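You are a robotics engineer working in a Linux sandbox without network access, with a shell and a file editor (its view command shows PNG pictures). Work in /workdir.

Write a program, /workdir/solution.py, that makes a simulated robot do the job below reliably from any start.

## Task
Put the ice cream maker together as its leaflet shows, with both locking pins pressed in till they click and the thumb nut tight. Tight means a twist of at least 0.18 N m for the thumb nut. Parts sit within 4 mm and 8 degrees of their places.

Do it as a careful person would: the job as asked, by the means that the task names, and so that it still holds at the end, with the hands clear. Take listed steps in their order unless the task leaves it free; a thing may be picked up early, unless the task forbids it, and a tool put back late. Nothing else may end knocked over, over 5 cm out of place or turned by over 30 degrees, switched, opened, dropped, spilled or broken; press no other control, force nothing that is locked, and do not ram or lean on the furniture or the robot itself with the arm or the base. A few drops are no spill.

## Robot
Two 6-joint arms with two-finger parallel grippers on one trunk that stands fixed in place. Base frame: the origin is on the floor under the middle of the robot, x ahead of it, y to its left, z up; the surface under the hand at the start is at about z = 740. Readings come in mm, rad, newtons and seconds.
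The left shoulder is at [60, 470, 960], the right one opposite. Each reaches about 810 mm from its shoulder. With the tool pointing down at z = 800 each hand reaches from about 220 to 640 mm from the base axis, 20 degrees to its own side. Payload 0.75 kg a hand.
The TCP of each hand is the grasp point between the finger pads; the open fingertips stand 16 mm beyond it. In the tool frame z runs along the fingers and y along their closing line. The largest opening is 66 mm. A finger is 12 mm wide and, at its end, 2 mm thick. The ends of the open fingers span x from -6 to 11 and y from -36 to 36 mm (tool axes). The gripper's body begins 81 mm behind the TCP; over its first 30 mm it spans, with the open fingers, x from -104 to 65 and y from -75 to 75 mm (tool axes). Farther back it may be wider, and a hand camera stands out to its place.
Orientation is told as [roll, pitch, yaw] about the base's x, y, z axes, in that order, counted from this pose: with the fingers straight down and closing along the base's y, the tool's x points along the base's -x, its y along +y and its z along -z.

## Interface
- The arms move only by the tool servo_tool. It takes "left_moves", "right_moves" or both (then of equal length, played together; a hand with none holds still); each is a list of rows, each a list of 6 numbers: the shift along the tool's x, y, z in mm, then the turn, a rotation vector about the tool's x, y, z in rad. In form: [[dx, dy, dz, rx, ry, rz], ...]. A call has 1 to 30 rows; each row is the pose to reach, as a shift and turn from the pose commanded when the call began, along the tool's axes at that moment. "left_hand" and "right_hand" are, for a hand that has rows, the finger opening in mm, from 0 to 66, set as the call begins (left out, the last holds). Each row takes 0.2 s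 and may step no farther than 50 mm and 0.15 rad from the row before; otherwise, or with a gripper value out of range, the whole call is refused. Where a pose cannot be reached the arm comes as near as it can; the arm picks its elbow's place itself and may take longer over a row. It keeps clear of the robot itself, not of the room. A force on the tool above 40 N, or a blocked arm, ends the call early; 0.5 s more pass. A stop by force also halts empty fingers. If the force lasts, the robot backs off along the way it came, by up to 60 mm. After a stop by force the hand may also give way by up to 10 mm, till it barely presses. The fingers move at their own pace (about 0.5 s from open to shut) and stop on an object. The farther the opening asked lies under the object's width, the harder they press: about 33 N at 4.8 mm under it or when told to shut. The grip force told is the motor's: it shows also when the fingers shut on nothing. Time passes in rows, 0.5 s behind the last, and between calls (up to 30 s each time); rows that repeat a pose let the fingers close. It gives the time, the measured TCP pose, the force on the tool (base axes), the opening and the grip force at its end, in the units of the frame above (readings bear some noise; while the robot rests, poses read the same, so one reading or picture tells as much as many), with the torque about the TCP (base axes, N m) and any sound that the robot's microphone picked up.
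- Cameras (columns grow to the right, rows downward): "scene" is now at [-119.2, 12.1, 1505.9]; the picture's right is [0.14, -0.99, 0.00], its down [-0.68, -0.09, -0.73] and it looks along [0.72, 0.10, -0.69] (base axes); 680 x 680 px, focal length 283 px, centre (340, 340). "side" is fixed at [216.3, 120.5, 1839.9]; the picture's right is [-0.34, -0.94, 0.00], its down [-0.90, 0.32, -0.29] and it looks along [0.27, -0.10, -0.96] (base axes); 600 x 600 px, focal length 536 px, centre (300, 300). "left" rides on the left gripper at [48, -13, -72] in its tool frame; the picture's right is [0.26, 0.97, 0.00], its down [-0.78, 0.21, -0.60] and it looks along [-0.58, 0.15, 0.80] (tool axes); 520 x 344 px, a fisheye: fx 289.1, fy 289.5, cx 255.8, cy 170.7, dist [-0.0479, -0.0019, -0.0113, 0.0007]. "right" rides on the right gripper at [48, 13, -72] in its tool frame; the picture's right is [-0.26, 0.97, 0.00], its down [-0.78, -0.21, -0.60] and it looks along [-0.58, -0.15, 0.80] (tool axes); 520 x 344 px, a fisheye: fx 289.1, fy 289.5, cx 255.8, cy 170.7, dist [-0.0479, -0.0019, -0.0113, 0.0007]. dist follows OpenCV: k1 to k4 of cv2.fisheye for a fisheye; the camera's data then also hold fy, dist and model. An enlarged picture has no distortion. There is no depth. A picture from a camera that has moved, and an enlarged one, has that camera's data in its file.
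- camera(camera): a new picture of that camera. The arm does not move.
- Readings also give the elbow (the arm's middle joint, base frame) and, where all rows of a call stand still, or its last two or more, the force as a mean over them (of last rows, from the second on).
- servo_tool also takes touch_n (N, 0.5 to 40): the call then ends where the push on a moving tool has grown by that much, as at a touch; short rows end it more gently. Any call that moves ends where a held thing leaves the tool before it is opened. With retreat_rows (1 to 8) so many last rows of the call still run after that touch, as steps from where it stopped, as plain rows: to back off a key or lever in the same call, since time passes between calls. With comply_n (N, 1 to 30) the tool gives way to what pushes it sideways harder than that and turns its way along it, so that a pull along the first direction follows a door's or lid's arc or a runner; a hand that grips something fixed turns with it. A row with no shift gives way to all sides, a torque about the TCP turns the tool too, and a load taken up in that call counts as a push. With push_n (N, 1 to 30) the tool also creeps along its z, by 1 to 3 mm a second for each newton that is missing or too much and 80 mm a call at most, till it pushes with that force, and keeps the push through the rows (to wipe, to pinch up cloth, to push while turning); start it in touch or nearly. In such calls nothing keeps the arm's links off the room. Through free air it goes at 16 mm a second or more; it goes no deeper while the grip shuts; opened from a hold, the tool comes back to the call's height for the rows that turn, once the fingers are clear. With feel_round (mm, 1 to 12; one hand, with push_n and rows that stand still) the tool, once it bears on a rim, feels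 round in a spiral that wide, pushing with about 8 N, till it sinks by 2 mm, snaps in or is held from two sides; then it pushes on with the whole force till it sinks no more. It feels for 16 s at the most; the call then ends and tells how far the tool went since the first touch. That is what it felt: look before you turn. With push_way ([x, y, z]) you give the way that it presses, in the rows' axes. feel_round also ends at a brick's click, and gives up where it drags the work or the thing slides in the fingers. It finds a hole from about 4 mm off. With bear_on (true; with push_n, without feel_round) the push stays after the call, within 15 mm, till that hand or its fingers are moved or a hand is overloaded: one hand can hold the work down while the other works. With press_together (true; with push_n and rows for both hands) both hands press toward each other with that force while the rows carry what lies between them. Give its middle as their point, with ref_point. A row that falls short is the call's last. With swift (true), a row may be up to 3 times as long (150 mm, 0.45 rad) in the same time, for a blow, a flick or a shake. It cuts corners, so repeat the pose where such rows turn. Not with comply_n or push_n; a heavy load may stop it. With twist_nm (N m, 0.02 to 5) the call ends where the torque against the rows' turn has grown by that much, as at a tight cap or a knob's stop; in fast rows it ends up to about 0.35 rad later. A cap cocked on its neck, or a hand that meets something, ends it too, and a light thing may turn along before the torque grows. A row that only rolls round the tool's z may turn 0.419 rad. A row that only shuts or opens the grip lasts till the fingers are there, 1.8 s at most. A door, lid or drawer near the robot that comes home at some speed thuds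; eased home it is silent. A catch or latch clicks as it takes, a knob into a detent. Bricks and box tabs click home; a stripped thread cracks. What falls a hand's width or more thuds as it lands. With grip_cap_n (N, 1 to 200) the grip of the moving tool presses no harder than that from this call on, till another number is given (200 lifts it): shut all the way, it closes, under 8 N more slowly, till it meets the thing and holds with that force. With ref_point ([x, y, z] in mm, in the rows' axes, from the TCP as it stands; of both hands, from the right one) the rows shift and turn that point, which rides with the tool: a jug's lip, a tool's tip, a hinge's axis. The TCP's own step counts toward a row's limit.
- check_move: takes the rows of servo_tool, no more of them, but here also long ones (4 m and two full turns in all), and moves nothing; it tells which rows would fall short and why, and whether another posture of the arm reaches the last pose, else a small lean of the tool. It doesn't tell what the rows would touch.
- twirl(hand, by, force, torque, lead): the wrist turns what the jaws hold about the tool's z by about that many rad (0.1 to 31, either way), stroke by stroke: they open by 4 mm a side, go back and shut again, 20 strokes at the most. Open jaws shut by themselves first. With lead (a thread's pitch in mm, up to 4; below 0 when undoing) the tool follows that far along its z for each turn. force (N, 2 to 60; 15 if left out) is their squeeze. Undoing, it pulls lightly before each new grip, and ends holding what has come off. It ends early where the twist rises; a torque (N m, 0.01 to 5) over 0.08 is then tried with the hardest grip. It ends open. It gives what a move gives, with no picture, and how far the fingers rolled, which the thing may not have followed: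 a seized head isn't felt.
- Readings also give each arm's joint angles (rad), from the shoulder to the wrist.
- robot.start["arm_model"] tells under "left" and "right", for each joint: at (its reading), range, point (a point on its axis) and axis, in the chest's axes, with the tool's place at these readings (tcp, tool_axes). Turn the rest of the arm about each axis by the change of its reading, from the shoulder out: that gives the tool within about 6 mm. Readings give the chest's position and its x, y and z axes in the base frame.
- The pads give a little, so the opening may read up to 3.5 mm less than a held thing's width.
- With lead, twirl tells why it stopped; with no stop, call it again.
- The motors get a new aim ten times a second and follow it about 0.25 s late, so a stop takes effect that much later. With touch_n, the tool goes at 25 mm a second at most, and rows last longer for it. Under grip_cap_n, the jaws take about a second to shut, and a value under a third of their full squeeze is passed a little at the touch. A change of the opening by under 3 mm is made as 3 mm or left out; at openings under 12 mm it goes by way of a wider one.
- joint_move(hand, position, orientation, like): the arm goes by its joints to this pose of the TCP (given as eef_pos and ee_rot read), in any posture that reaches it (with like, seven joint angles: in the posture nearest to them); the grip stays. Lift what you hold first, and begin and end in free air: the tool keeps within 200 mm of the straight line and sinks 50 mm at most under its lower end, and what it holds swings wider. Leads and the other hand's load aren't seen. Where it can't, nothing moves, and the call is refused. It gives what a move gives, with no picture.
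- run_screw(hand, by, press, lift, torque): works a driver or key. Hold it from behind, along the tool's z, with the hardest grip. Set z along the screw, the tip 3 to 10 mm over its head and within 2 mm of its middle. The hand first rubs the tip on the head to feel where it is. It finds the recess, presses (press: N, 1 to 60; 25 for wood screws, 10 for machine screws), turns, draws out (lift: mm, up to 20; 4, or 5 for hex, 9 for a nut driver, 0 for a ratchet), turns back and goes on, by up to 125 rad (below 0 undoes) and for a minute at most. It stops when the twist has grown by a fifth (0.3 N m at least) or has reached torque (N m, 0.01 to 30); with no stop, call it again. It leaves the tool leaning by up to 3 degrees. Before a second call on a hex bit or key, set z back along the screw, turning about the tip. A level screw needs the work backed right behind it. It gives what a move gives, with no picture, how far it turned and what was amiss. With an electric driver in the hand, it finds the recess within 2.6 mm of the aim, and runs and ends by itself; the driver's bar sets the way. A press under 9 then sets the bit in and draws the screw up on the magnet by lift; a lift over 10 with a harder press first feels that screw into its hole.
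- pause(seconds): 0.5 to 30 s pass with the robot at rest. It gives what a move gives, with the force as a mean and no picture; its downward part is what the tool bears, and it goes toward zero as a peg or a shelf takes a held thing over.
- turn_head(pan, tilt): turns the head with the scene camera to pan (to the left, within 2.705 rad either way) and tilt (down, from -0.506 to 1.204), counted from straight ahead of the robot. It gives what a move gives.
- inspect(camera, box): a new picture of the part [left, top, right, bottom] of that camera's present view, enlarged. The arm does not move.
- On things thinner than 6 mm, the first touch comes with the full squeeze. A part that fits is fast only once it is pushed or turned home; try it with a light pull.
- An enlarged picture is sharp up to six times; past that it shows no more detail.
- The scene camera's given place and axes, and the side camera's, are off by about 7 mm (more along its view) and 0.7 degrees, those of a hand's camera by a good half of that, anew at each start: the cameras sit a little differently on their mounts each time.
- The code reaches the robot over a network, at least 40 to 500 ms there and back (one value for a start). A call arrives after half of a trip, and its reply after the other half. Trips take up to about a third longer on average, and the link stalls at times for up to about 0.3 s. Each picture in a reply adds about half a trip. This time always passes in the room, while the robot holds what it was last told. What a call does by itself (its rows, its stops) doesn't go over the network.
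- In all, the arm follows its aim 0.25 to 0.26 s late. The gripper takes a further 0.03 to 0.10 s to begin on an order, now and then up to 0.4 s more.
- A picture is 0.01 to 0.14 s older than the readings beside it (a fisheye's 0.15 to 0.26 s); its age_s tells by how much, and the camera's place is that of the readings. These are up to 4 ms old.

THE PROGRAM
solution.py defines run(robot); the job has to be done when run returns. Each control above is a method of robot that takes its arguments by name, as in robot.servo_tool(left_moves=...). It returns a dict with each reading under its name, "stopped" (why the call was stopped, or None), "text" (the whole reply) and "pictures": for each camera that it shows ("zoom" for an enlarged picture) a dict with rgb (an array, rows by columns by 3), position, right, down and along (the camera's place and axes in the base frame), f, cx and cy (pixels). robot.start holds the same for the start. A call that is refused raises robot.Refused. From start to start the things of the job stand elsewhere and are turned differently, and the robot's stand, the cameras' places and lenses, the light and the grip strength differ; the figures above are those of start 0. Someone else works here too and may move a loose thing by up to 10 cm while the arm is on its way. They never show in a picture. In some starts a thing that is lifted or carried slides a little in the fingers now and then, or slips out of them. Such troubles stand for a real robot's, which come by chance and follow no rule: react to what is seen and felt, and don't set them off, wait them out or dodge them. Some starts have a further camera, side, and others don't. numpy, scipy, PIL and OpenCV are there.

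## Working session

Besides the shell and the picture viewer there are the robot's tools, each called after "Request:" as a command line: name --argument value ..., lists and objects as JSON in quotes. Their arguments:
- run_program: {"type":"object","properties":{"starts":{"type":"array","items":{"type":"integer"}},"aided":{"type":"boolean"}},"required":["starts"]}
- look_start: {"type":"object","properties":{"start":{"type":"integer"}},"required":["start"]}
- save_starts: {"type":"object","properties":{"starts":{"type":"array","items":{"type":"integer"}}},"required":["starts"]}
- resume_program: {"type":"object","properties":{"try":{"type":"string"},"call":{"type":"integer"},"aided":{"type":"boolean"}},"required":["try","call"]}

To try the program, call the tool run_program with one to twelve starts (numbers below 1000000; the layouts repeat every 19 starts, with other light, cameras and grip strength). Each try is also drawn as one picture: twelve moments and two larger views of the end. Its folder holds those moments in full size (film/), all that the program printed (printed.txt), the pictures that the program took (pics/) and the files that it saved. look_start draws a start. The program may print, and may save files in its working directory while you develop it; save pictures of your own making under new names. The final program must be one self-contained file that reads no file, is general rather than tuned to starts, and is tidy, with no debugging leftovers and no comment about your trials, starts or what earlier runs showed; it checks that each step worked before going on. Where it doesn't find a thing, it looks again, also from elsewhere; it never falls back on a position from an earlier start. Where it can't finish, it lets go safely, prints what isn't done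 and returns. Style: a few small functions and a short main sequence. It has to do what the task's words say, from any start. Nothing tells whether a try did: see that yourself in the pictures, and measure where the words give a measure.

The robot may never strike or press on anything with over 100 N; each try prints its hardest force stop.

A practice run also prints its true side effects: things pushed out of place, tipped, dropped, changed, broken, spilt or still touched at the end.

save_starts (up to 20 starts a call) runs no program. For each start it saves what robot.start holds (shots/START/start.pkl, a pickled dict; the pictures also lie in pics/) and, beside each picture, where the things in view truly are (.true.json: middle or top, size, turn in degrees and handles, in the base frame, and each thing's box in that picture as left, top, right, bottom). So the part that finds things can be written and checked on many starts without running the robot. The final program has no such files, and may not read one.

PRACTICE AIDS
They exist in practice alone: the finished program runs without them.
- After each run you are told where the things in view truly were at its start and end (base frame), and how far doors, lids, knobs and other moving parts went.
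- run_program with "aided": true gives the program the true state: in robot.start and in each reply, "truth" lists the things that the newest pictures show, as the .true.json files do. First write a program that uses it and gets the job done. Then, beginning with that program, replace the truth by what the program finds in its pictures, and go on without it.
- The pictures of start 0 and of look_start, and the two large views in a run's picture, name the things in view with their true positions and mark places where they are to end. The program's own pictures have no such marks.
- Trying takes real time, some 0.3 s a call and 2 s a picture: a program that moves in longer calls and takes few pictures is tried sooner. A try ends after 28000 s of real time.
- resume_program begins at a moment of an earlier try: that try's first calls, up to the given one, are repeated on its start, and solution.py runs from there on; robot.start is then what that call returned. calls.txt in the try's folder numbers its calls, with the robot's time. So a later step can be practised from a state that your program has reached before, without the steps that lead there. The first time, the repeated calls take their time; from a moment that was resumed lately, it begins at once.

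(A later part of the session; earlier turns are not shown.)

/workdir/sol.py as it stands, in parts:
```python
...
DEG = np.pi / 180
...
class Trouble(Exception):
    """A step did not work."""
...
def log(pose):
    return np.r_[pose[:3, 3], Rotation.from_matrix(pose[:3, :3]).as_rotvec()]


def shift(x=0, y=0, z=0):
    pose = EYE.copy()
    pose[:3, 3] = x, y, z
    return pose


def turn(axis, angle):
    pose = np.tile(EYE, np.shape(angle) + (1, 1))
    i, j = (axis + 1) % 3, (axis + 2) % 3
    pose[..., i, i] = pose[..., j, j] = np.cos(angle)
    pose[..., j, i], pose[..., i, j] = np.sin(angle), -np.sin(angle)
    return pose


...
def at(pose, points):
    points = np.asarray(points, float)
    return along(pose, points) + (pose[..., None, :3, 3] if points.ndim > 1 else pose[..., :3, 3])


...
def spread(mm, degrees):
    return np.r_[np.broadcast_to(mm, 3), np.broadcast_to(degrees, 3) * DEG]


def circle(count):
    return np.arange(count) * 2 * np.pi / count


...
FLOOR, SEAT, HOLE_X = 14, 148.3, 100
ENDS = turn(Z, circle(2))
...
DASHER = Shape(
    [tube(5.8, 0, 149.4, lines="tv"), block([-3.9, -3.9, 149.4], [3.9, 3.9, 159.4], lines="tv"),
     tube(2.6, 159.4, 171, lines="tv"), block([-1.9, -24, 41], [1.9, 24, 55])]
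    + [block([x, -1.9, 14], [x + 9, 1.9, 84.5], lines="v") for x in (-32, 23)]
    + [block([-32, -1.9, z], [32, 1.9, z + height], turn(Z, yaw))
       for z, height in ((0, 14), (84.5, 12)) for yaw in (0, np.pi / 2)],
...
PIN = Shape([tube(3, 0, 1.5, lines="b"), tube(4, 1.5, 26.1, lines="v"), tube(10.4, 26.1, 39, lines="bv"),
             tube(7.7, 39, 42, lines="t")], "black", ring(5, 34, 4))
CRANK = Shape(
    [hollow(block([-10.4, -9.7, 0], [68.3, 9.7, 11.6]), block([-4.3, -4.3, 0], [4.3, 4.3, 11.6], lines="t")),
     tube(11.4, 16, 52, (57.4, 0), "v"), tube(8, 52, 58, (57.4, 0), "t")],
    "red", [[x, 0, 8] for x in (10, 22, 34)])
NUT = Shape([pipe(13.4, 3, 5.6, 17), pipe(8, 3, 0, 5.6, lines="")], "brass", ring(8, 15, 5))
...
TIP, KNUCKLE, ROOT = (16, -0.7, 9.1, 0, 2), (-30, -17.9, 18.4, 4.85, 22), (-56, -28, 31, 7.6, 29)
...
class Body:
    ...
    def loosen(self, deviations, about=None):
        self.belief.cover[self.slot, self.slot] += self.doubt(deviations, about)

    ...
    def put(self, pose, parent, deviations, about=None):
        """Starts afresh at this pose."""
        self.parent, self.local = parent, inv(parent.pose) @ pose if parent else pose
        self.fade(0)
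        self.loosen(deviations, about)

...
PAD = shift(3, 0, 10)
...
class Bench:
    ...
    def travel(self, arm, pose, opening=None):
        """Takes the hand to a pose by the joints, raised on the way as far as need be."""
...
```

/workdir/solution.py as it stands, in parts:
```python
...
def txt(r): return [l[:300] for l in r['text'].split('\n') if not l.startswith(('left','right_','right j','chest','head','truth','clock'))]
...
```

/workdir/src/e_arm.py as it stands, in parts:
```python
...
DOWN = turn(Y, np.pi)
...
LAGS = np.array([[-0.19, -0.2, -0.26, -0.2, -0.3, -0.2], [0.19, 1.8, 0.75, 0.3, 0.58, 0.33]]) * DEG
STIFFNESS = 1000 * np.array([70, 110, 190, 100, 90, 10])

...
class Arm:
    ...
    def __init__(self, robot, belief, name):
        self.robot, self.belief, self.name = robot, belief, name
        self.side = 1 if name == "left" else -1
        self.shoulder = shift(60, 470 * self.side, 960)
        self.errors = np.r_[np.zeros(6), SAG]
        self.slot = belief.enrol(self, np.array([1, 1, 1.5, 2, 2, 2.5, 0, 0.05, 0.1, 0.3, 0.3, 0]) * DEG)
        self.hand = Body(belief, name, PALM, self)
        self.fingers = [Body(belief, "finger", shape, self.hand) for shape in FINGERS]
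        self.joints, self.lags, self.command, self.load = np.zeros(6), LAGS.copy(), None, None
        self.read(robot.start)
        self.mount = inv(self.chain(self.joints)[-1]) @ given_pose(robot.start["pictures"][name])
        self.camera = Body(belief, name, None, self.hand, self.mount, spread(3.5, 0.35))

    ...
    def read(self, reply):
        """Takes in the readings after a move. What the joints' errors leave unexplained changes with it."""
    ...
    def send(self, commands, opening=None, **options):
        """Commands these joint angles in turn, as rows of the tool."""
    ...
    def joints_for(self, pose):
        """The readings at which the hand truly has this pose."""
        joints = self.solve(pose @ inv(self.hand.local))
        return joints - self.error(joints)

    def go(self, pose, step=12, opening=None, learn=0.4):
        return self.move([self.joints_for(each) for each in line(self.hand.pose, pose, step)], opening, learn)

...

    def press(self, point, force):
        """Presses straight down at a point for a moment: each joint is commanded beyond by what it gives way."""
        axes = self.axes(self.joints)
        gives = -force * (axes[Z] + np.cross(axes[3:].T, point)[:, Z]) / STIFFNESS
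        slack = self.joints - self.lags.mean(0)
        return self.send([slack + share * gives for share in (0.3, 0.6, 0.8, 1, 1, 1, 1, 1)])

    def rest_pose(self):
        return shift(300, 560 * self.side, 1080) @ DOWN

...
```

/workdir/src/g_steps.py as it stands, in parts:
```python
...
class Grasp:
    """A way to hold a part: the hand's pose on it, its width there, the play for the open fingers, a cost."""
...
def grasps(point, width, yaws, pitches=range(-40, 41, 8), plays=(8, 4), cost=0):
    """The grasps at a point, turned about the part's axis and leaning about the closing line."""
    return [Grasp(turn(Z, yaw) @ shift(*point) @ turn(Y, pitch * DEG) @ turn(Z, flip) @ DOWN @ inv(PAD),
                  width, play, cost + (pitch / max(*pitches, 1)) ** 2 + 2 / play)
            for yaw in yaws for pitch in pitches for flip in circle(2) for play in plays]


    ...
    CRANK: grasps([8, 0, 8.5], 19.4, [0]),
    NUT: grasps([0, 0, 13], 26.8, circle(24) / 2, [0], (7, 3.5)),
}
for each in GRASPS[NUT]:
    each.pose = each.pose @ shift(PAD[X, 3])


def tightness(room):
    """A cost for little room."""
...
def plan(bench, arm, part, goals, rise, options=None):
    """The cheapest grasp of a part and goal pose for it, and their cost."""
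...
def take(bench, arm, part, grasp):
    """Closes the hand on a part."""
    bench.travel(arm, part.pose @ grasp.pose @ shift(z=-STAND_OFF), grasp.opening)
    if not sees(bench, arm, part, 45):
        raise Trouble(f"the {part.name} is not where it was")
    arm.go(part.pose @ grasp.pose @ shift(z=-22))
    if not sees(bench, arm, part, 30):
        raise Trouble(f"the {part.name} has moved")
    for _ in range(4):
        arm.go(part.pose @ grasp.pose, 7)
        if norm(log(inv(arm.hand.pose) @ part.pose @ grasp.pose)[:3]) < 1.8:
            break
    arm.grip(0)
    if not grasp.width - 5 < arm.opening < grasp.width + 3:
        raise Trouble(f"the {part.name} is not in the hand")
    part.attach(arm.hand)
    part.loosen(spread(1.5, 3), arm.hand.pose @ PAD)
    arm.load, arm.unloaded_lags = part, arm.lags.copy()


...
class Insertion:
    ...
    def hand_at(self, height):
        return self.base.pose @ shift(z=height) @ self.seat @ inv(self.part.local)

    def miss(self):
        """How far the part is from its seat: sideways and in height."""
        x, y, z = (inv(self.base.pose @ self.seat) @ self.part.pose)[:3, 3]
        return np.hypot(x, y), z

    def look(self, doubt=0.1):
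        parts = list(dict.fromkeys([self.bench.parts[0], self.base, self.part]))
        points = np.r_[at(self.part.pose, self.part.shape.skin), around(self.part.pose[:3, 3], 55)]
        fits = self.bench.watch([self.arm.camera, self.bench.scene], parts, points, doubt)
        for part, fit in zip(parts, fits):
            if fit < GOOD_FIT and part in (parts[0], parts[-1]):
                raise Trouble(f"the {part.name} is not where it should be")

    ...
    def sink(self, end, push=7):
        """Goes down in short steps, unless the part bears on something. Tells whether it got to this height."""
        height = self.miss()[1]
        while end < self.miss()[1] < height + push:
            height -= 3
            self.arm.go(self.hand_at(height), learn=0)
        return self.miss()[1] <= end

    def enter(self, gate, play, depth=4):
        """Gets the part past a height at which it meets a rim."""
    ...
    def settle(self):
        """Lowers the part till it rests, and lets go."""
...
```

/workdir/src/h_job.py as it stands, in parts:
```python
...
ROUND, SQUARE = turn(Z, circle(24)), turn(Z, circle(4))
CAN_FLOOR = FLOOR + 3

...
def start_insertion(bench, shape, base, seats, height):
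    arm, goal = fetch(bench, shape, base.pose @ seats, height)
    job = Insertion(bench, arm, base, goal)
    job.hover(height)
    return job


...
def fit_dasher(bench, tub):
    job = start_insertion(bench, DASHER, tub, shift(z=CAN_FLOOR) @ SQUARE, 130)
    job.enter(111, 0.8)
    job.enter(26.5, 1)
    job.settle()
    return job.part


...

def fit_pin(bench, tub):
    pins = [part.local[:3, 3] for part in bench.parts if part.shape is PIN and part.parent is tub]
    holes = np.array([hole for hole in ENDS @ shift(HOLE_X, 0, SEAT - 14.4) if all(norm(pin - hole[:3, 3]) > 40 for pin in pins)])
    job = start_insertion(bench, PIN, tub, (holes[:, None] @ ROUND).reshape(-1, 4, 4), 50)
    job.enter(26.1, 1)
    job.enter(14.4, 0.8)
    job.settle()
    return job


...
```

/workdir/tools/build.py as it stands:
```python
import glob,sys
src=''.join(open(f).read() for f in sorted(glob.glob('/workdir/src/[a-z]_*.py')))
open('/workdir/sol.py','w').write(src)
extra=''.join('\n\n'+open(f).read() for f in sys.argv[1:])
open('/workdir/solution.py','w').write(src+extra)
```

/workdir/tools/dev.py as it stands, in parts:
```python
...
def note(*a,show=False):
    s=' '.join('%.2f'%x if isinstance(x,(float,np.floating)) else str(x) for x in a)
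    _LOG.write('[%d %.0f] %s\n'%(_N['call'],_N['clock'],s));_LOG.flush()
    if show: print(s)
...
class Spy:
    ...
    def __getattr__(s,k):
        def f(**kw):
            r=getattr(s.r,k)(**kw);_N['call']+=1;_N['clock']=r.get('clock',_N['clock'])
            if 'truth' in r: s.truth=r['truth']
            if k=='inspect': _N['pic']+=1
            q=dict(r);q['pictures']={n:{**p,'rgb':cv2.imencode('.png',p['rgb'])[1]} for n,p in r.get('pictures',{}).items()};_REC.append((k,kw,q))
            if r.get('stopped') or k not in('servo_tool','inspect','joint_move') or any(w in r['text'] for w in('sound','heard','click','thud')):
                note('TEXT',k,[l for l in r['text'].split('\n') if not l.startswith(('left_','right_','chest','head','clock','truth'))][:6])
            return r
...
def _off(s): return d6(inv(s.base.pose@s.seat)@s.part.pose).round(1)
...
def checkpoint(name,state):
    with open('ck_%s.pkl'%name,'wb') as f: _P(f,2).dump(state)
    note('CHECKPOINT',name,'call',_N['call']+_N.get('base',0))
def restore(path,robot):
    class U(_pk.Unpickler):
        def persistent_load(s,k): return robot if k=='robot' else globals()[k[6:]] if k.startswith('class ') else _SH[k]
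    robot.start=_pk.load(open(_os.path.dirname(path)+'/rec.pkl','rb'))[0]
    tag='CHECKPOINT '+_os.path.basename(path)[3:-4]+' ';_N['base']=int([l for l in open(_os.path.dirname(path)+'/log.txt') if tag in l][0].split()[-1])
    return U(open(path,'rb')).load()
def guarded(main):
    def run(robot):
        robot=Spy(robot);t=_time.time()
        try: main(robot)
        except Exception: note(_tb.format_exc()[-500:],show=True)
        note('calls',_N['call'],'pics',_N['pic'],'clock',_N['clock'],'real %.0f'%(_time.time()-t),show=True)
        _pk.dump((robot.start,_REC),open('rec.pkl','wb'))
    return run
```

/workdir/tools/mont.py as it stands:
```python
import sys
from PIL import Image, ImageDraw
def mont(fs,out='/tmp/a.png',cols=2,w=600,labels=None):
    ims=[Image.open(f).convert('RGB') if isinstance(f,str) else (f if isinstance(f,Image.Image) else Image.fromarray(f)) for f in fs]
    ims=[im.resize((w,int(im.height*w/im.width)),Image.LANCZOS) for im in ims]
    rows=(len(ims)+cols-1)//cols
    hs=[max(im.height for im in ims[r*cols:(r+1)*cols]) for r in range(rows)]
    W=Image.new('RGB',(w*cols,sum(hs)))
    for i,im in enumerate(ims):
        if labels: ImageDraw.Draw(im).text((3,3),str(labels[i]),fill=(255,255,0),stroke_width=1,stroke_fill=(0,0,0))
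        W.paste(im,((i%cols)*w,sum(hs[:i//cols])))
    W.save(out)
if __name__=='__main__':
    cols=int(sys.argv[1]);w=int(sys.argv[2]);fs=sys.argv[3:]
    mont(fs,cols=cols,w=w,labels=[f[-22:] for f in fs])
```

View /tmp/a.png

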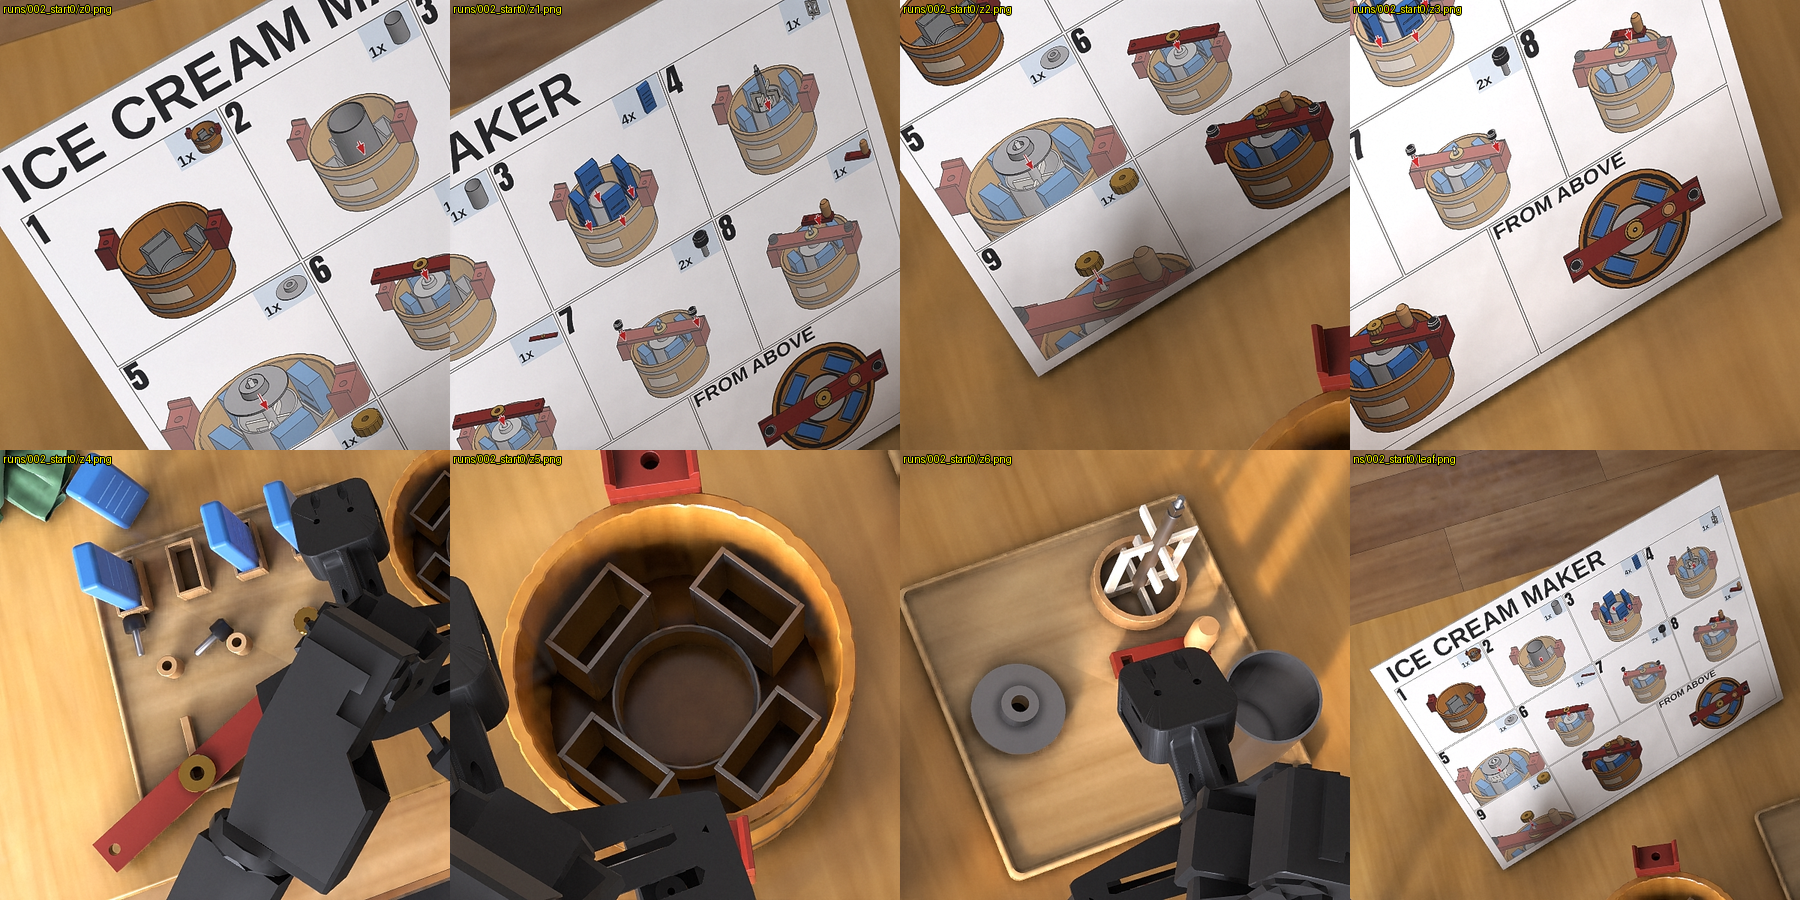

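```bash
cd /workdir; python3 - <<'E'
s=open('src/e_arm.py').read()
s=s.replace("STIFFNESS = 1000 * np.array([70, 110, 190, 100, 90, 10])","STIFFNESS = 1000 * np.array([300, 280, 550, 300, 400, 50])")
a=s.index("    def press(");b=s.index("    def rest_pose")
s=s[:a]+'''    def press(self, end, tip):
        """Presses ever harder with a point of the hand, straight down towards the end pose, till something
        snaps in. Each joint is commanded beyond by what it gives way, so that nothing pushes sideways."""
        trim = np.zeros(6)
        for force in range(6, 64, 3):
            point = at(self.hand.pose, tip)
            aim = self.joints_for(shift(z=point[Z] - at(end, tip)[Z]) @ end)
            axes = self.axes(aim)
            gives = -force * (axes[Z] + np.cross(axes[3:].T, point)[:, Z]) / STIFFNESS
            trim += 0.5 * (aim - self.joints) * (force > 6)
            if "snap" in str(self.send([aim - self.lags.mean(0) + gives + trim] * 4).get("heard")):
                return True
        return False

'''+s[b:]
s=s.replace("self.command, self.load = np.zeros(6), LAGS.copy(), None, None","self.command = np.zeros(6), LAGS.copy(), None\n        self.load, self.unloaded_lags = None, None")
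open('src/e_arm.py','w').write(s)

s=open('src/g_steps.py').read()
s=s.replace("NUT: grasps([0, 0, 13], 26.8","NUT: grasps([0, 0, 9.5], 26.8")
s=s.replace('''    each.pose = each.pose @ shift(PAD[X, 3])
''','''    each.pose = each.pose @ shift(PAD[X, 3])
PRESSES = [Grasp(turn(Z, yaw) @ shift(z=42) @ turn(Y, pitch * DEG) @ DOWN @ shift(-TIP[2 if pitch < 0 else 1], 0, -TIP[0]),
                 0, 0, (pitch / 15) ** 2) for yaw in circle(24) for pitch in (-25, -15, 15, 25)]
''')
s=s.replace('''    for _ in range(4):
        arm.go(part.pose @ grasp.pose, 7)
        if norm(log(inv(arm.hand.pose) @ part.pose @ grasp.pose)[:3]) < 1.8:
            break
''','''    lags = arm.lags.copy()
    for _ in range(4):
        arm.go(part.pose @ grasp.pose, 7)
        if norm(log(inv(arm.hand.pose) @ part.pose @ grasp.pose)[:3]) < 1.8:
            break
    else:
        arm.lags = lags
''')
open('src/g_steps.py','w').write(s)

s=open('src/h_job.py').read()
s=s.replace("CAN_FLOOR = FLOOR + 3","CAN_FLOOR = FLOOR + 4")
s=s.replace("shift(z=CAN_FLOOR) @ SQUARE, 130","shift(z=CAN_FLOOR) @ ENDS, 130")
a=s.index("def fit_pin(")
s=s[:a]+'''def press_home(job):
    """Presses a pin in with the edge of the shut fingertips."""
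    bench, arm, pin, seat = job.bench, job.arm, job.part, job.base.pose @ job.seat
    grasp = plan(bench, arm, pin, seat[None], 0, PRESSES)[1]
    top = np.array([0, 0, PIN.high[Z]])
    for attempt in range(4):
        bench.travel(arm, shift(z=35) @ seat @ grasp.pose, 0)
        job.look()
        if job.miss()[1] < 2:
            return
        for height, learn in ((8, 0.4), (8, 0.4), (3, 0), (3, 0), (-1, 0)):
            seat = job.base.pose @ job.seat
            arm.go(shift(*at(pin.pose, top) - at(seat, top - [0, 0, height])) @ seat @ grasp.pose, 6, learn=learn)
        try:
            if arm.press(seat @ grasp.pose, at(inv(grasp.pose), top)):
                pin.put(seat, job.base, spread(0.5, 1))
        except Trouble:
            pin.loosen(spread(2, 3))
        arm.go(shift(z=25) @ seat @ grasp.pose, learn=0)
    raise Trouble("a locking pin does not click")


def fit_pin(bench, tub):
    pins = [part.local[:3, 3] for part in bench.parts if part.shape is PIN and part.parent is tub]
    holes = np.array([hole for hole in ENDS @ shift(HOLE_X, 0, SEAT - 15) if all(norm(pin - hole[:3, 3]) > 40 for pin in pins)])
    job = start_insertion(bench, PIN, tub, (holes[:, None] @ ROUND).reshape(-1, 4, 4), 50)
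    job.enter(26.1, 1)
    job.enter(14.4, 0.8)
    job.settle()
    press_home(job)


def fit_crank(bench, tub, dasher):
    seats = [seat for seat in shift(z=149.4) @ SQUARE if abs((dasher.local @ seat)[X, X]) > 0.7]
    job = start_insertion(bench, CRANK, dasher, np.array(seats), 45)
    job.enter(21.6, 1.2)
    job.enter(10, 0.5)
    job.settle()
    return job.part
'''
open('src/h_job.py','w').write(s)
s=open('tools/dev.py').read()
s=s.replace("('sound','heard','click','thud')","('heard',)")
s=s.replace("def guarded(","""def txt(r): return [l[:400] for l in r['text'].split('\\n') if not l.startswith(('left','right_','right j','chest','head','truth','clock'))]
def tru(robot,name): return [(t['centre'],t['yaw'],t['tilt']) for t in robot.truth or [] if t['name']==name]
def one(b,shape): return [p for p in b.parts if p.shape is shape][0]
def guarded(""")
open('tools/dev.py','w').write(s)
E
cat > e3.py <<'E'
@guarded
def run(robot):
    b=restore('/workdir/runs/014_start41/ck_bar.pkl',robot);tub=b.parts[0];dasher=one(b,DASHER)
    for k in range(2): fit_pin(b,tub)
    checkpoint('pins',b)
    fit_crank(b,tub,dasher);checkpoint('crank',b)
    job=start_insertion(b,NUT,dasher,shift(z=161)@ROUND,60);arm=job.arm
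    arm.go(job.hand_at(15),8);job.look();job.aim(13,.5);checkpoint('nut',(b,job))
    job.sink(0,5);job.look();note('NUT',_off(job),tru(robot,'thumb nut'),show=True)
E
python3 tools/build.py tools/dev.py e3.py
```

```text
(no output)
```

Request:
resume_program --try "014_start41" --call 303 --aided true

```text
start 41: the program ran to its end; ended at 894 s after 140 calls; force stops 0; side effects: ic pin1 is still touched; picture: runs/019_start41/film.png
truly, at the start (base frame, mm): ice cream tub middle [500.0, 34.0, 818.0], turned 11.0 degrees; ice pack middle [431.0, 318.0, 808.0], turned -105.0 degrees; ice pack middle [496.0, 390.0, 808.0], turned 99.0 degrees; ice pack middle [555.0, 275.0, 808.0], turned 0.0 degrees; ice pack middle [555.0, 215.0, 808.0], turned 0.0 degrees; cream can middle [482.0, -202.0, 803.0], turned 2.0 degrees; dasher middle [646.0, -259.0, 825.0], turned -128.0 degrees; cream can lid middle [385.0, -169.0, 757.0], turned -93.0 degrees; cross bar middle [333.0, 396.0, 760.0], turned -72.0 degrees; hand crank middle [402.0, -316.0, 775.0], turned 70.0 degrees; locking pin middle [475.0, 322.0, 757.0], turned -123.0 degrees; locking pin middle [609.0, 367.0, 753.0], turned -14.0 degrees; thumb nut middle [438.0, 262.0, 754.0], turned 91.0 degrees; ice pack tray middle [470.0, 305.0, 755.0], turned -90.0 degrees; cream can tray middle [441.0, -237.0, 753.0], turned -93.0 degrees
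truly, at the end (base frame, mm): ice cream tub middle [317.0, -5.0, 818.0], turned 10.0 degrees; ice pack middle [349.0, 41.0, 816.0], turned -36.0 degrees; ice pack middle [272.0, 26.0, 816.0], turned 55.0 degrees; ice pack middle [363.0, -39.0, 816.0], turned 55.0 degrees; ice pack middle [284.0, -51.0, 816.0], turned -35.0 degrees; cream can middle [318.0, -4.0, 811.0], turned 31.0 degrees; dasher middle [317.0, -4.0, 843.0], turned -81.0 degrees; cream can lid middle [317.0, -4.0, 873.0], turned -76.0 degrees; cross bar middle [316.0, -4.0, 896.0], turned -170.0 degrees; hand crank middle [402.0, -316.0, 775.0], turned 70.0 degrees; locking pin middle [218.0, -22.0, 908.0], turned 131.0 degrees; locking pin middle [416.0, 12.0, 894.0], turned 27.0 degrees; thumb nut middle [436.0, 263.0, 754.0], turned 92.0 degrees; cream can tray middle [441.0, -237.0, 753.0], turned -93.0 degrees
SEATED locking pin [ 2.1  0.3  9.9  0.9 -2.6 -0.2]
Trouble: the locking pin does not go in
Traceback (most recent call last):
  File "solution.py", line 1407, in run
    try: main(robot)
         ~~~~^^^^^^^
  File "solution.py", line 1417, in run
    for k in range(2): fit_pin(b,tub)
                       ~~~~~~~^^^^^^^
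  File "solution.py", line 1306, in fit_pin
    job.enter(14.4, 0.8)
    ~~~~~~~~~^^^^^^^^^^^
  File "solution.py", line 1124, in enter
    raise Trouble(f"the {self.part.name} does not go in")
<run_path>.Trouble: the locking pin does not go in

calls 140 pics 32 clock 893.90 real 773
```

```bash
cd /workdir; grep -v '  pic\|  move' runs/019_start41/log.txt | cut -c1-200 | head -60; sed -n '/plan left locking pin/,$p' runs/019_start41/log.txt | grep 'move' | sed -n 44,75p | cut -c1-100; python3 tools/mont.py 3 560 runs/019_start41/v01[5-8].jpg runs/019_start41/v03[12].jpg
```

```text
[0 0] plan left locking pin cost 16.94 w 20.60 25.60 pitch 80 q [-0.35  1.08  0.83  0.37  1.32 -2.37] [-0.56  1.1   0.83 -1.35  1.65 -1.19] 8.4s
[9 663] grip left 0 19.60 32.70 [4.2, -2.9, 2.8]
[13 672] LOOK locking pin [ 15.   -2.2  46.8  -3.3 -24.   -0.3] base [312.5  -9.1 739.7  -0.1  -0.3   9.2] hand [  28.3    1.   -31.6   81.6   -1.8 -154.8]
[16 679] LOOK locking pin [-3.9  2.1 29.9  0.6  3.4  0.2] base [312.5  -9.1 739.7  -0.1  -0.3   9.2] hand [  30.6    0.5  -30.3   86.    -2.4 -152.6]
[19 686] AIM locking pin (29.1, 1) [-0.4  0.1 29.  -0.   0.   0.2]
[22 690] SINK locking pin (22.1,) True [ 0.   0.3 22.1  0.2 -0.1 -0.1]
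[23 692] AIM locking pin (17.4, 0.8) [-0.4  0.3 19.4  0.   0.  -0.3]
[28 700] SINK locking pin (10.4,) True [-0.3  1.1  9.5  0.5 -0.6  0.4]
[31 704] SINK locking pin (-4, 4) False [-0.3  1.1  9.6  0.7 -0.2  0. ]
[35 708] LOOK locking pin [ 2.1  0.3  9.9  0.9 -2.6 -0.2] base [312.2  -9.2 739.7  -0.1  -0.3   9.2] hand 
[35 708] SEATED locking pin [ 2.1  0.3  9.9  0.9 -2.6 -0.2]
[35 708] plan left locking pin cost 3.40 w 0 0 pitch 15 q [-0.91  0.64  1.02 -0.03  1.18 -0.02] [-0.93  0.68  1.    0.01  1.2  -0.04] 0.1s
[38 717] LOOK locking pin [ 0.3  2.8  8.4  4.4 -0.3  1. ] base [312.6  -9.1 739.8  -0.1  -0.3   9.2] hand 
[53 743] TEXT servo_tool ["left joints allow a turn about the tool's z of: [2.967, -2.967]", 'heard: snap']
[57 748] LOOK locking pin [ 0.1  2.7 -0.2  1.4  0.7 -0.1] base [312.8  -9.1 739.8  -0.1  -0.3   9.2] hand 
[57 748] plan left locking pin cost 16.51 w 20.60 30.60 pitch 60 q [-0.65  1.05  1.11  0.66  1.65  2.6 ] [-1.63  0.63  1.51  1.14  1.27  1.08] 6.8s
[67 780] grip left 0 18.90 32.90 [11.1, -12.6, 6.8]
[71 789] LOOK locking pin [-0.1  3.  50.5 -3.7 -4.4  1.4] base [312.5  -9.1 739.8  -0.1  -0.3   9.2] hand [ 25.8   4.  -35.6 -62.  -41.5 110. ]
[74 794] LOOK locking pin [-1.1 -1.3 33.4 -0.2 -0.4  0. ] base [312.6  -9.1 739.8  -0.1  -0.3   9.2] hand [ 25.8   4.1 -35.5 -61.8 -41.7 110.1]
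[76 799] AIM locking pin (29.1, 1) [-0.3 -0.  30.6 -0.1 -0.1  0. ]
[79 804] SINK locking pin (22.1,) True [ 0.1  1.1 22.   0.1 -0.1  0.2]
[84 811] AIM locking pin (17.4, 0.8) [ 0.1  0.9 17.5 -0.1  0.1  0.2]
[88 817] SINK locking pin (10.4,) False [ 2.   0.4 15.1  0.1 -0.8  0.1]
[91 819] LOOK locking pin [-0.5  0.6 16.1  0.8 -0.4  0. ] base [312.6  -9.1 739.7  -0.1  -0.3   9.2] hand [ 25.4   4.1 -36.5 -60.5 -41.  110.7]
[91 819] AIM locking pin (17.4, 0.8) [-0.5  0.6 16.1  0.8 -0.4  0. ]
[94 825] SINK locking pin (10.4,) False [ 2.   1.3 15.1  0.8 -0.7 -0.4]
[97 827] LOOK locking pin [-1.   0.7 16.2  1.6 -0.9 -0.2] base [312.6  -9.2 739.7  -0.1  -0.3   9.1] hand [ 24.6   4.1 -37.5 -58.5 -39.9 111.5]
[98 831] AIM locking pin (17.4, 0.8) [ 0.2  0.1 16.9  0.1 -0.   0.2]
[101 836] SINK locking pin (10.4,) False [ 1.   0.4 15.4  0.2 -0.7 -0.1]
[104 837] LOOK locking pin [-1.   0.5 18.   1.6 -1.2 -0.4] base [312.6  -9.1 739.8  -0.1  -0.3   9.1] hand [ 23.8   4.1 -38.5 -56.5 -38.9 112.2]
[105 841] AIM locking pin (17.4, 0.8) [-0.1  0.4 15.8  0.4 -0.1 -0.3]
[108 846] SINK locking pin (10.4,) False [ 1.1  0.2 15.3  0.2 -0.7 -0.1]
[111 847] LOOK locking pin [-0.9  0.4 18.5  1.4 -0.9 -0.3] base [312.6  -9.1 739.8  -0.1  -0.3   9.1] hand [ 23.    4.1 -39.3 -54.7 -38.  112.9]
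[112 851] AIM locking pin (17.4, 0.8) [ 0.3  0.3 16.6  0.1  0.2 -0. ]
[115 856] SINK locking pin (10.4,) False [ 1.   0.5 15.7  0.3 -0.6 -0.1]
[118 857] LOOK locking pin [-1.2  0.5 17.9  1.9 -1.2 -0.3] base [312.6  -9.1 739.8  -0.1  -0.3   9.1] hand [ 21.9   4.  -40.3 -52.4 -36.6 113.7]
[119 861] AIM locking pin (17.4, 0.8) [-0.  -0.  18.9 -0.1 -0.1 -0. ]
[124 869] SINK locking pin (10.4,) False [ 1.   0.  10.9  0.2 -0.7  0.1]
[127 871] LOOK locking pin [-0.4  2.1 18.8  4.3 -3.6 -0.2] base [312.5  -9.1 739.8  -0.1  -0.3   9.1] hand [ 19.    4.4 -42.7 -46.1 -34.2 115.9]
[128 876] AIM locking pin (17.4, 0.8) [-0.6  0.2 18.6 -0.1 -0.2 -0. ]
[133 883] SINK locking pin (10.4,) False [ 0.7  0.7 11.1  0.2 -0.4 -0. ]
[136 885] LOOK locking pin [-0.5  0.  20.5  2.9 -1.9 -0.3] base [312.7  -9.  739.8  -0.1  -0.3   9.2] hand [ 16.9   4.2 -44.1 -42.3 -32.1 117.1]
[137 889] AIM locking pin (17.4, 0.8) [-0.5  0.2 17.2 -0.1  0.3  0.1]
[140 894] SINK locking pin (10.4,) False [ 1.6  1.4 16.8  0.8 -0.6 -0.3]
[140 894] Trouble: the locking pin does not go in
[140 894] Traceback (most recent call last):
  File "solution.py", line 1407, in run
    try: main(robot)
         ~~~~^^^^^^^
  File "solution.py", line 1417, in run
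    for k in range(2): fit_pin(b,tub)
                       ~~~~~~~^^^^^^^
  File "solution.py", line 1306, in fit_pin
    job.enter(14.4, 0.8)
    ~~~~~~~~~^^^^^^^^^^^
  File "solution.py", line 1124, in enter
    raise Trouble(f"the {self.part.name} does not go in")
<run_path>.Trouble: the locking pin does not go in

[140 894] calls 140 pics 32 clock 893.90 real 773
[75 798]   move left 1 [193. -24. 945.] err [-0.9 -1.7  3.3] w 18.90
[76 799]   move left 1 [194. -22. 943.] err [-0.1  0.3  1.5] w 18.90
[77 801]   move left 1 [194. -22. 939.] err [-0.1  0.  -0.7] w 18.90
[78 802]   move left 1 [194. -22. 939.] err [0.1 0.  2.3] w 18.90
[79 804]   move left 1 [195. -22. 934.] err [0.9 0.4 0.5] w 18.90
[80 805]   move left 1 [195. -22. 931.] err [0.8 0.3 1.8] w 18.90
[81 807]   move left 1 [195. -22. 930.] err [0.8 0.4 0.9] w 18.90
[82 808]   move left 1 [195. -22. 930.] err [ 1.  -0.   0.3] w 18.90
[83 810]   move left 1 [195. -22. 930.] err [0.8 0.4 0.2] w 18.90
[84 811]   move left 1 [195. -22. 930.] err [0.9 0.2 0.2] w 18.90
[85 813]   move left 1 [194. -22. 927.] err [ 0.7 -0.2  0.3] w 18.90
[86 814]   move left 1 [194. -23. 927.] err [ 0.6 -0.3  3.3] w 18.90
[87 816]   move left 1 [195. -24. 927.] err [ 0.7 -1.2  6.4] w 18.90
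[88 817]   move left 1 [195. -24. 927.] err [ 0.7 -1.2  9.4] w 18.90
[89 819]   move left 1 [194. -23. 929.] err [ 0.3 -0.7 -2.8] w 18.90
[92 822]   move left 1 [195. -23. 928.] err [ 1.1 -0.7  1.9] w 18.90
[93 824]   move left 1 [195. -23. 928.] err [ 0.9 -0.8  4.8] w 18.90
[94 825]   move left 1 [195. -23. 927.] err [ 1.2 -1.   7.6] w 18.90
[95 827]   move left 1 [194. -22. 929.] err [ 0.   0.1 -3.2] w 18.90
[98 831]   move left 2 [194. -22. 930.] err [ 0.1 -0.2 -0.5] w 18.90
[99 832]   move left 1 [194. -22. 928.] err [0.  0.1 1.5] w 18.90
[100 834]   move left 1 [194. -22. 928.] err [ 0.  -0.2  4.4] w 18.90
[101 836]   move left 1 [194. -23. 928.] err [ 0.4 -0.4  7.3] w 18.90
[102 837]   move left 1 [193. -22. 931.] err [-0.4  0.3 -1.3] w 18.70
[105 841]   move left 2 [194. -22. 929.] err [ 0.1  0.2 -1.6] w 18.70
[106 843]   move left 1 [194. -22. 929.] err [ 0.3 -0.   2.6] w 18.70
[107 844]   move left 1 [194. -23. 929.] err [-0.  -0.4  5.4] w 18.70
[108 846]   move left 1 [194. -23. 929.] err [ 0.2 -0.4  8.3] w 18.70
[109 847]   move left 1 [194. -23. 932.] err [ 0.  -0.3 -0.8] w 18.70
[112 851]   move left 1 [194. -23. 931.] err [ 0.4 -0.4 -0.7] w 18.70
[113 853]   move left 1 [194. -23. 930.] err [ 0.1 -0.1  2. ] w 18.70
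[114 854]   move left 1 [194. -23. 930.] err [ 0.1 -0.3  4.9] w 18.70
```

View /tmp/a.png

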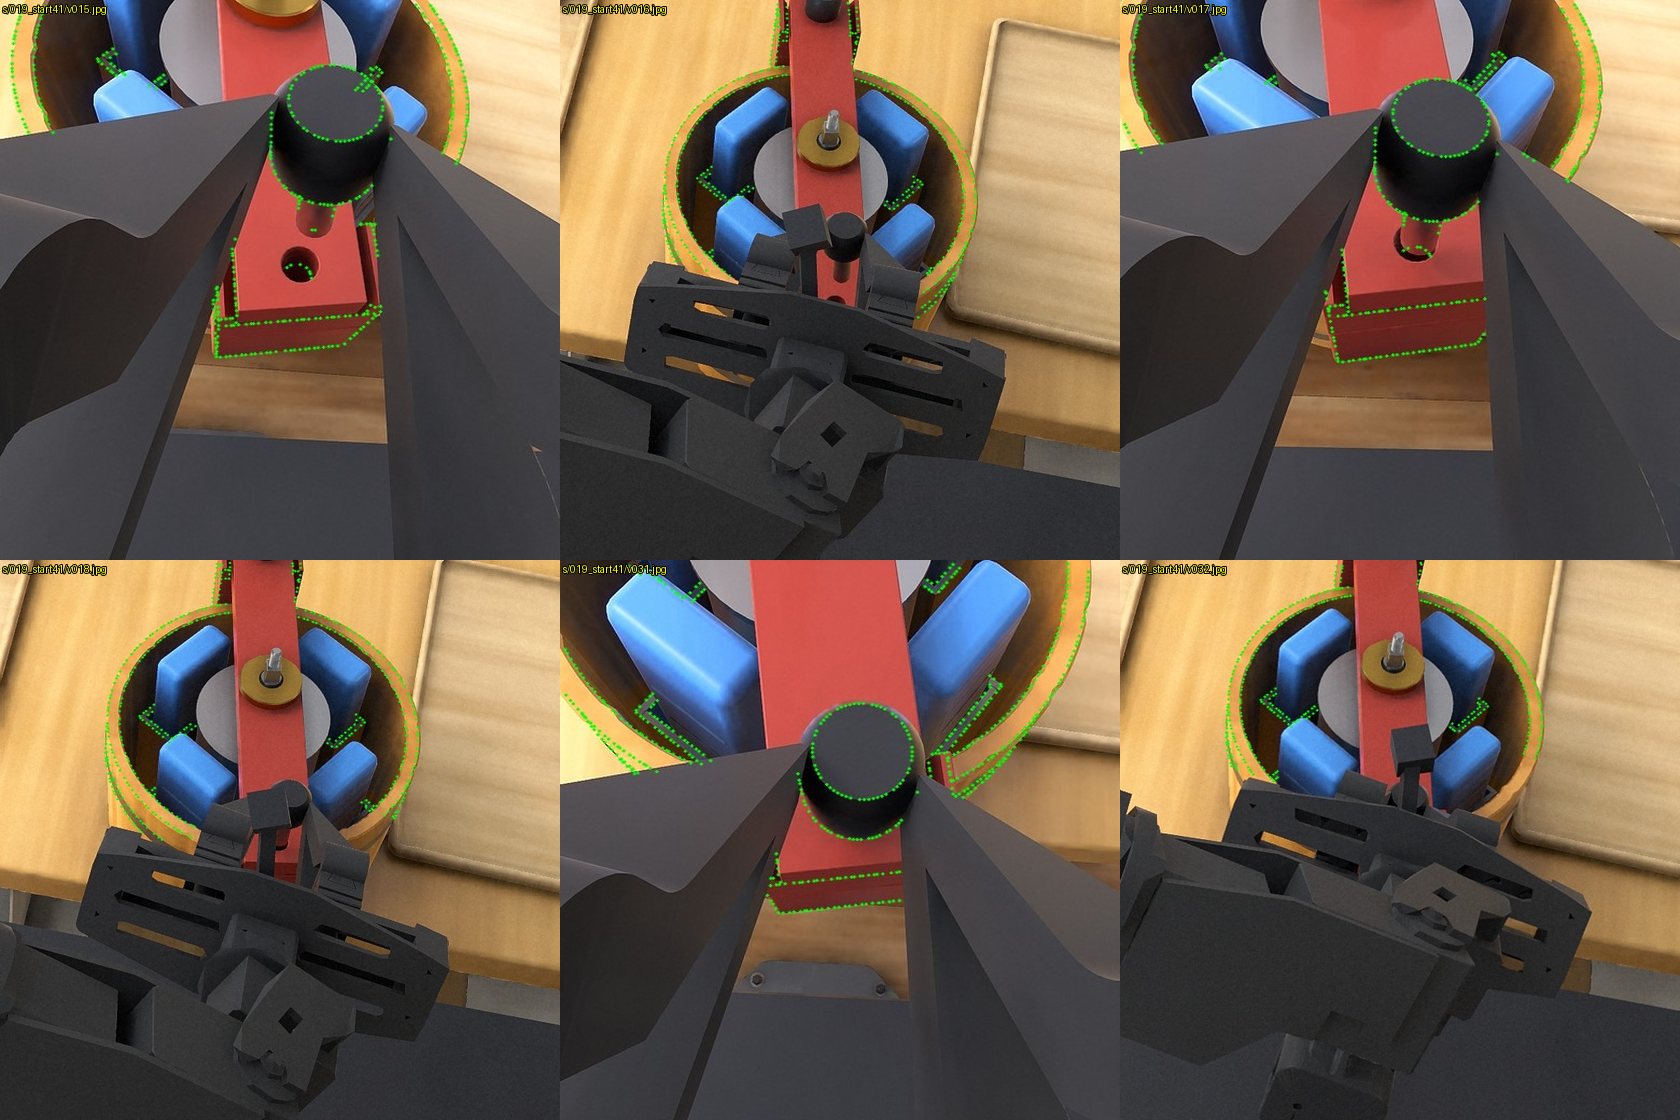

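```bash
cd /workdir; grep '  pic' runs/019_start41/log.txt | sed -n 3,34p | cut -c1-120; python3 tools/mont.py 3 620 runs/019_start41/v00[357].jpg runs/019_start41/v009.jpg runs/019_start41/v01[12].jpg
```

```text
[13 672]   pic 3 left f484 tub 0.77 [2.1 0.7 0.9 0.2 0.2 0.5]
[13 672]   pic 3 left f484 locking pin 0.86 [  4.5   1.4  -1.3  -3.  -25.2   0.3]
[13 672]   pic 4 scene f1621 tub 0.75 [-2.  -0.4  0.   0.   0.   0. ]
[13 672]   pic 4 scene f1621 locking pin 0.88 [ 0.  -0.4 -1.2 -0.2  0.6  0. ]
[16 679]   pic 5 left f583 tub 0.80 [ 0.6  0.3 -0.3  0.   0.1 -0.1]
[16 679]   pic 5 left f583 locking pin 0.95 [-0.1  0.  -0.  -0.   0.   0. ]
[16 679]   pic 6 scene f1607 tub 0.75 [-0.5 -0.2  0.   0.   0.   0. ]
[16 679]   pic 6 scene f1607 locking pin 0.85 [-1.1  0.5 -1.2  0.6  3.1  0.1]
[35 708]   pic 7 left f762 tub 0.75 [ 0.1 -0.2 -1.3  0.1  0.   0.2]
[35 708]   pic 7 left f762 locking pin 0.84 [ 1.  -0.7  0.3  0.1 -2.5 -0.2]
[35 708]   pic 8 scene f1607 tub 0.78 [-0.1  0.4  0.   0.  -0.  -0.1]
[35 708]   pic 8 scene f1607 locking pin 0.60 [ 0.4 -0.2 -0.7  0.1  0.1  0. ]
[38 717]   pic 9 left f670 tub 0.66 [-0.4  0.1  2.5 -0.3  0.  -0. ]
[38 717]   pic 9 left f670 locking pin 0.95 [-0.9  1.2 -2.3  3.5  2.4  1.1]
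[38 717]   pic 10 scene f1621 tub 0.72 [ 0.3 -0.4  0.   0.  -0.   0. ]
[38 717]   pic 10 scene f1621 locking pin 0.70 [-0.2  0.3  0.8  0.1 -0.  -0. ]
[57 748]   pic 11 left f708 tub 0.80 [-0.3 -0.1  2.2 -0.3 -0.   0.1]
[57 748]   pic 11 left f708 locking pin 0.87 [ 0.5  2.3 -1.3  1.2  0.8 -0.1]
[57 748]   pic 12 scene f1621 tub 0.74 [ 0.  -0.4  0.   0.  -0.  -0.1]
[57 748]   pic 12 scene f1621 locking pin 0.79 [-0.1  0.4  1.2  0.2 -0.1 -0.1]
[60 766]   pic 13 left f713 locking pin 0.77 [ 5.6  1.6 12.5  0.9  3.5 -0.2]
[62 770]   pic 14 left f979 locking pin 0.80 [-0.3 -0.4  0.7 -0.3 -0.9  0. ]
[71 789]   pic 15 left f489 tub 0.71 [ 0.2  0.6 -0.5  0.1  0.1  0.2]
[71 789]   pic 15 left f489 locking pin 0.70 [ 0.8  4.6 -0.3 -3.7 -4.6  1.5]
[71 789]   pic 16 scene f1607 tub 0.76 [-0.8 -0.1  0.   0.   0.  -0.1]
[74 794]   pic 17 left f499 tub 0.76 [ 0.3  0.3 -0.2  0.   0.   0.1]
[74 794]   pic 17 left f499 locking pin 0.75 [ 0.1 -0.   0.  -0.1 -0.2 -0. ]
[74 794]   pic 18 scene f1607 tub 0.76 [-0.2 -0.2  0.   0.   0.  -0.1]
[91 819]   pic 19 left f499 tub 0.76 [ 0.3  0.1  0.2  0.  -0.2 -0.1]
[91 819]   pic 19 left f499 locking pin 0.75 [ 0.3  0.4 -0.1  1.1 -0.7 -0.1]
[91 819]   pic 20 scene f1621 tub 0.81 [ 0.1 -0.1  0.   0.  -0.   0. ]
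[97 827]   pic 21 left f503 tub 0.74 [ 0.4  0.  -0.4  0.  -0.  -0.1]
```

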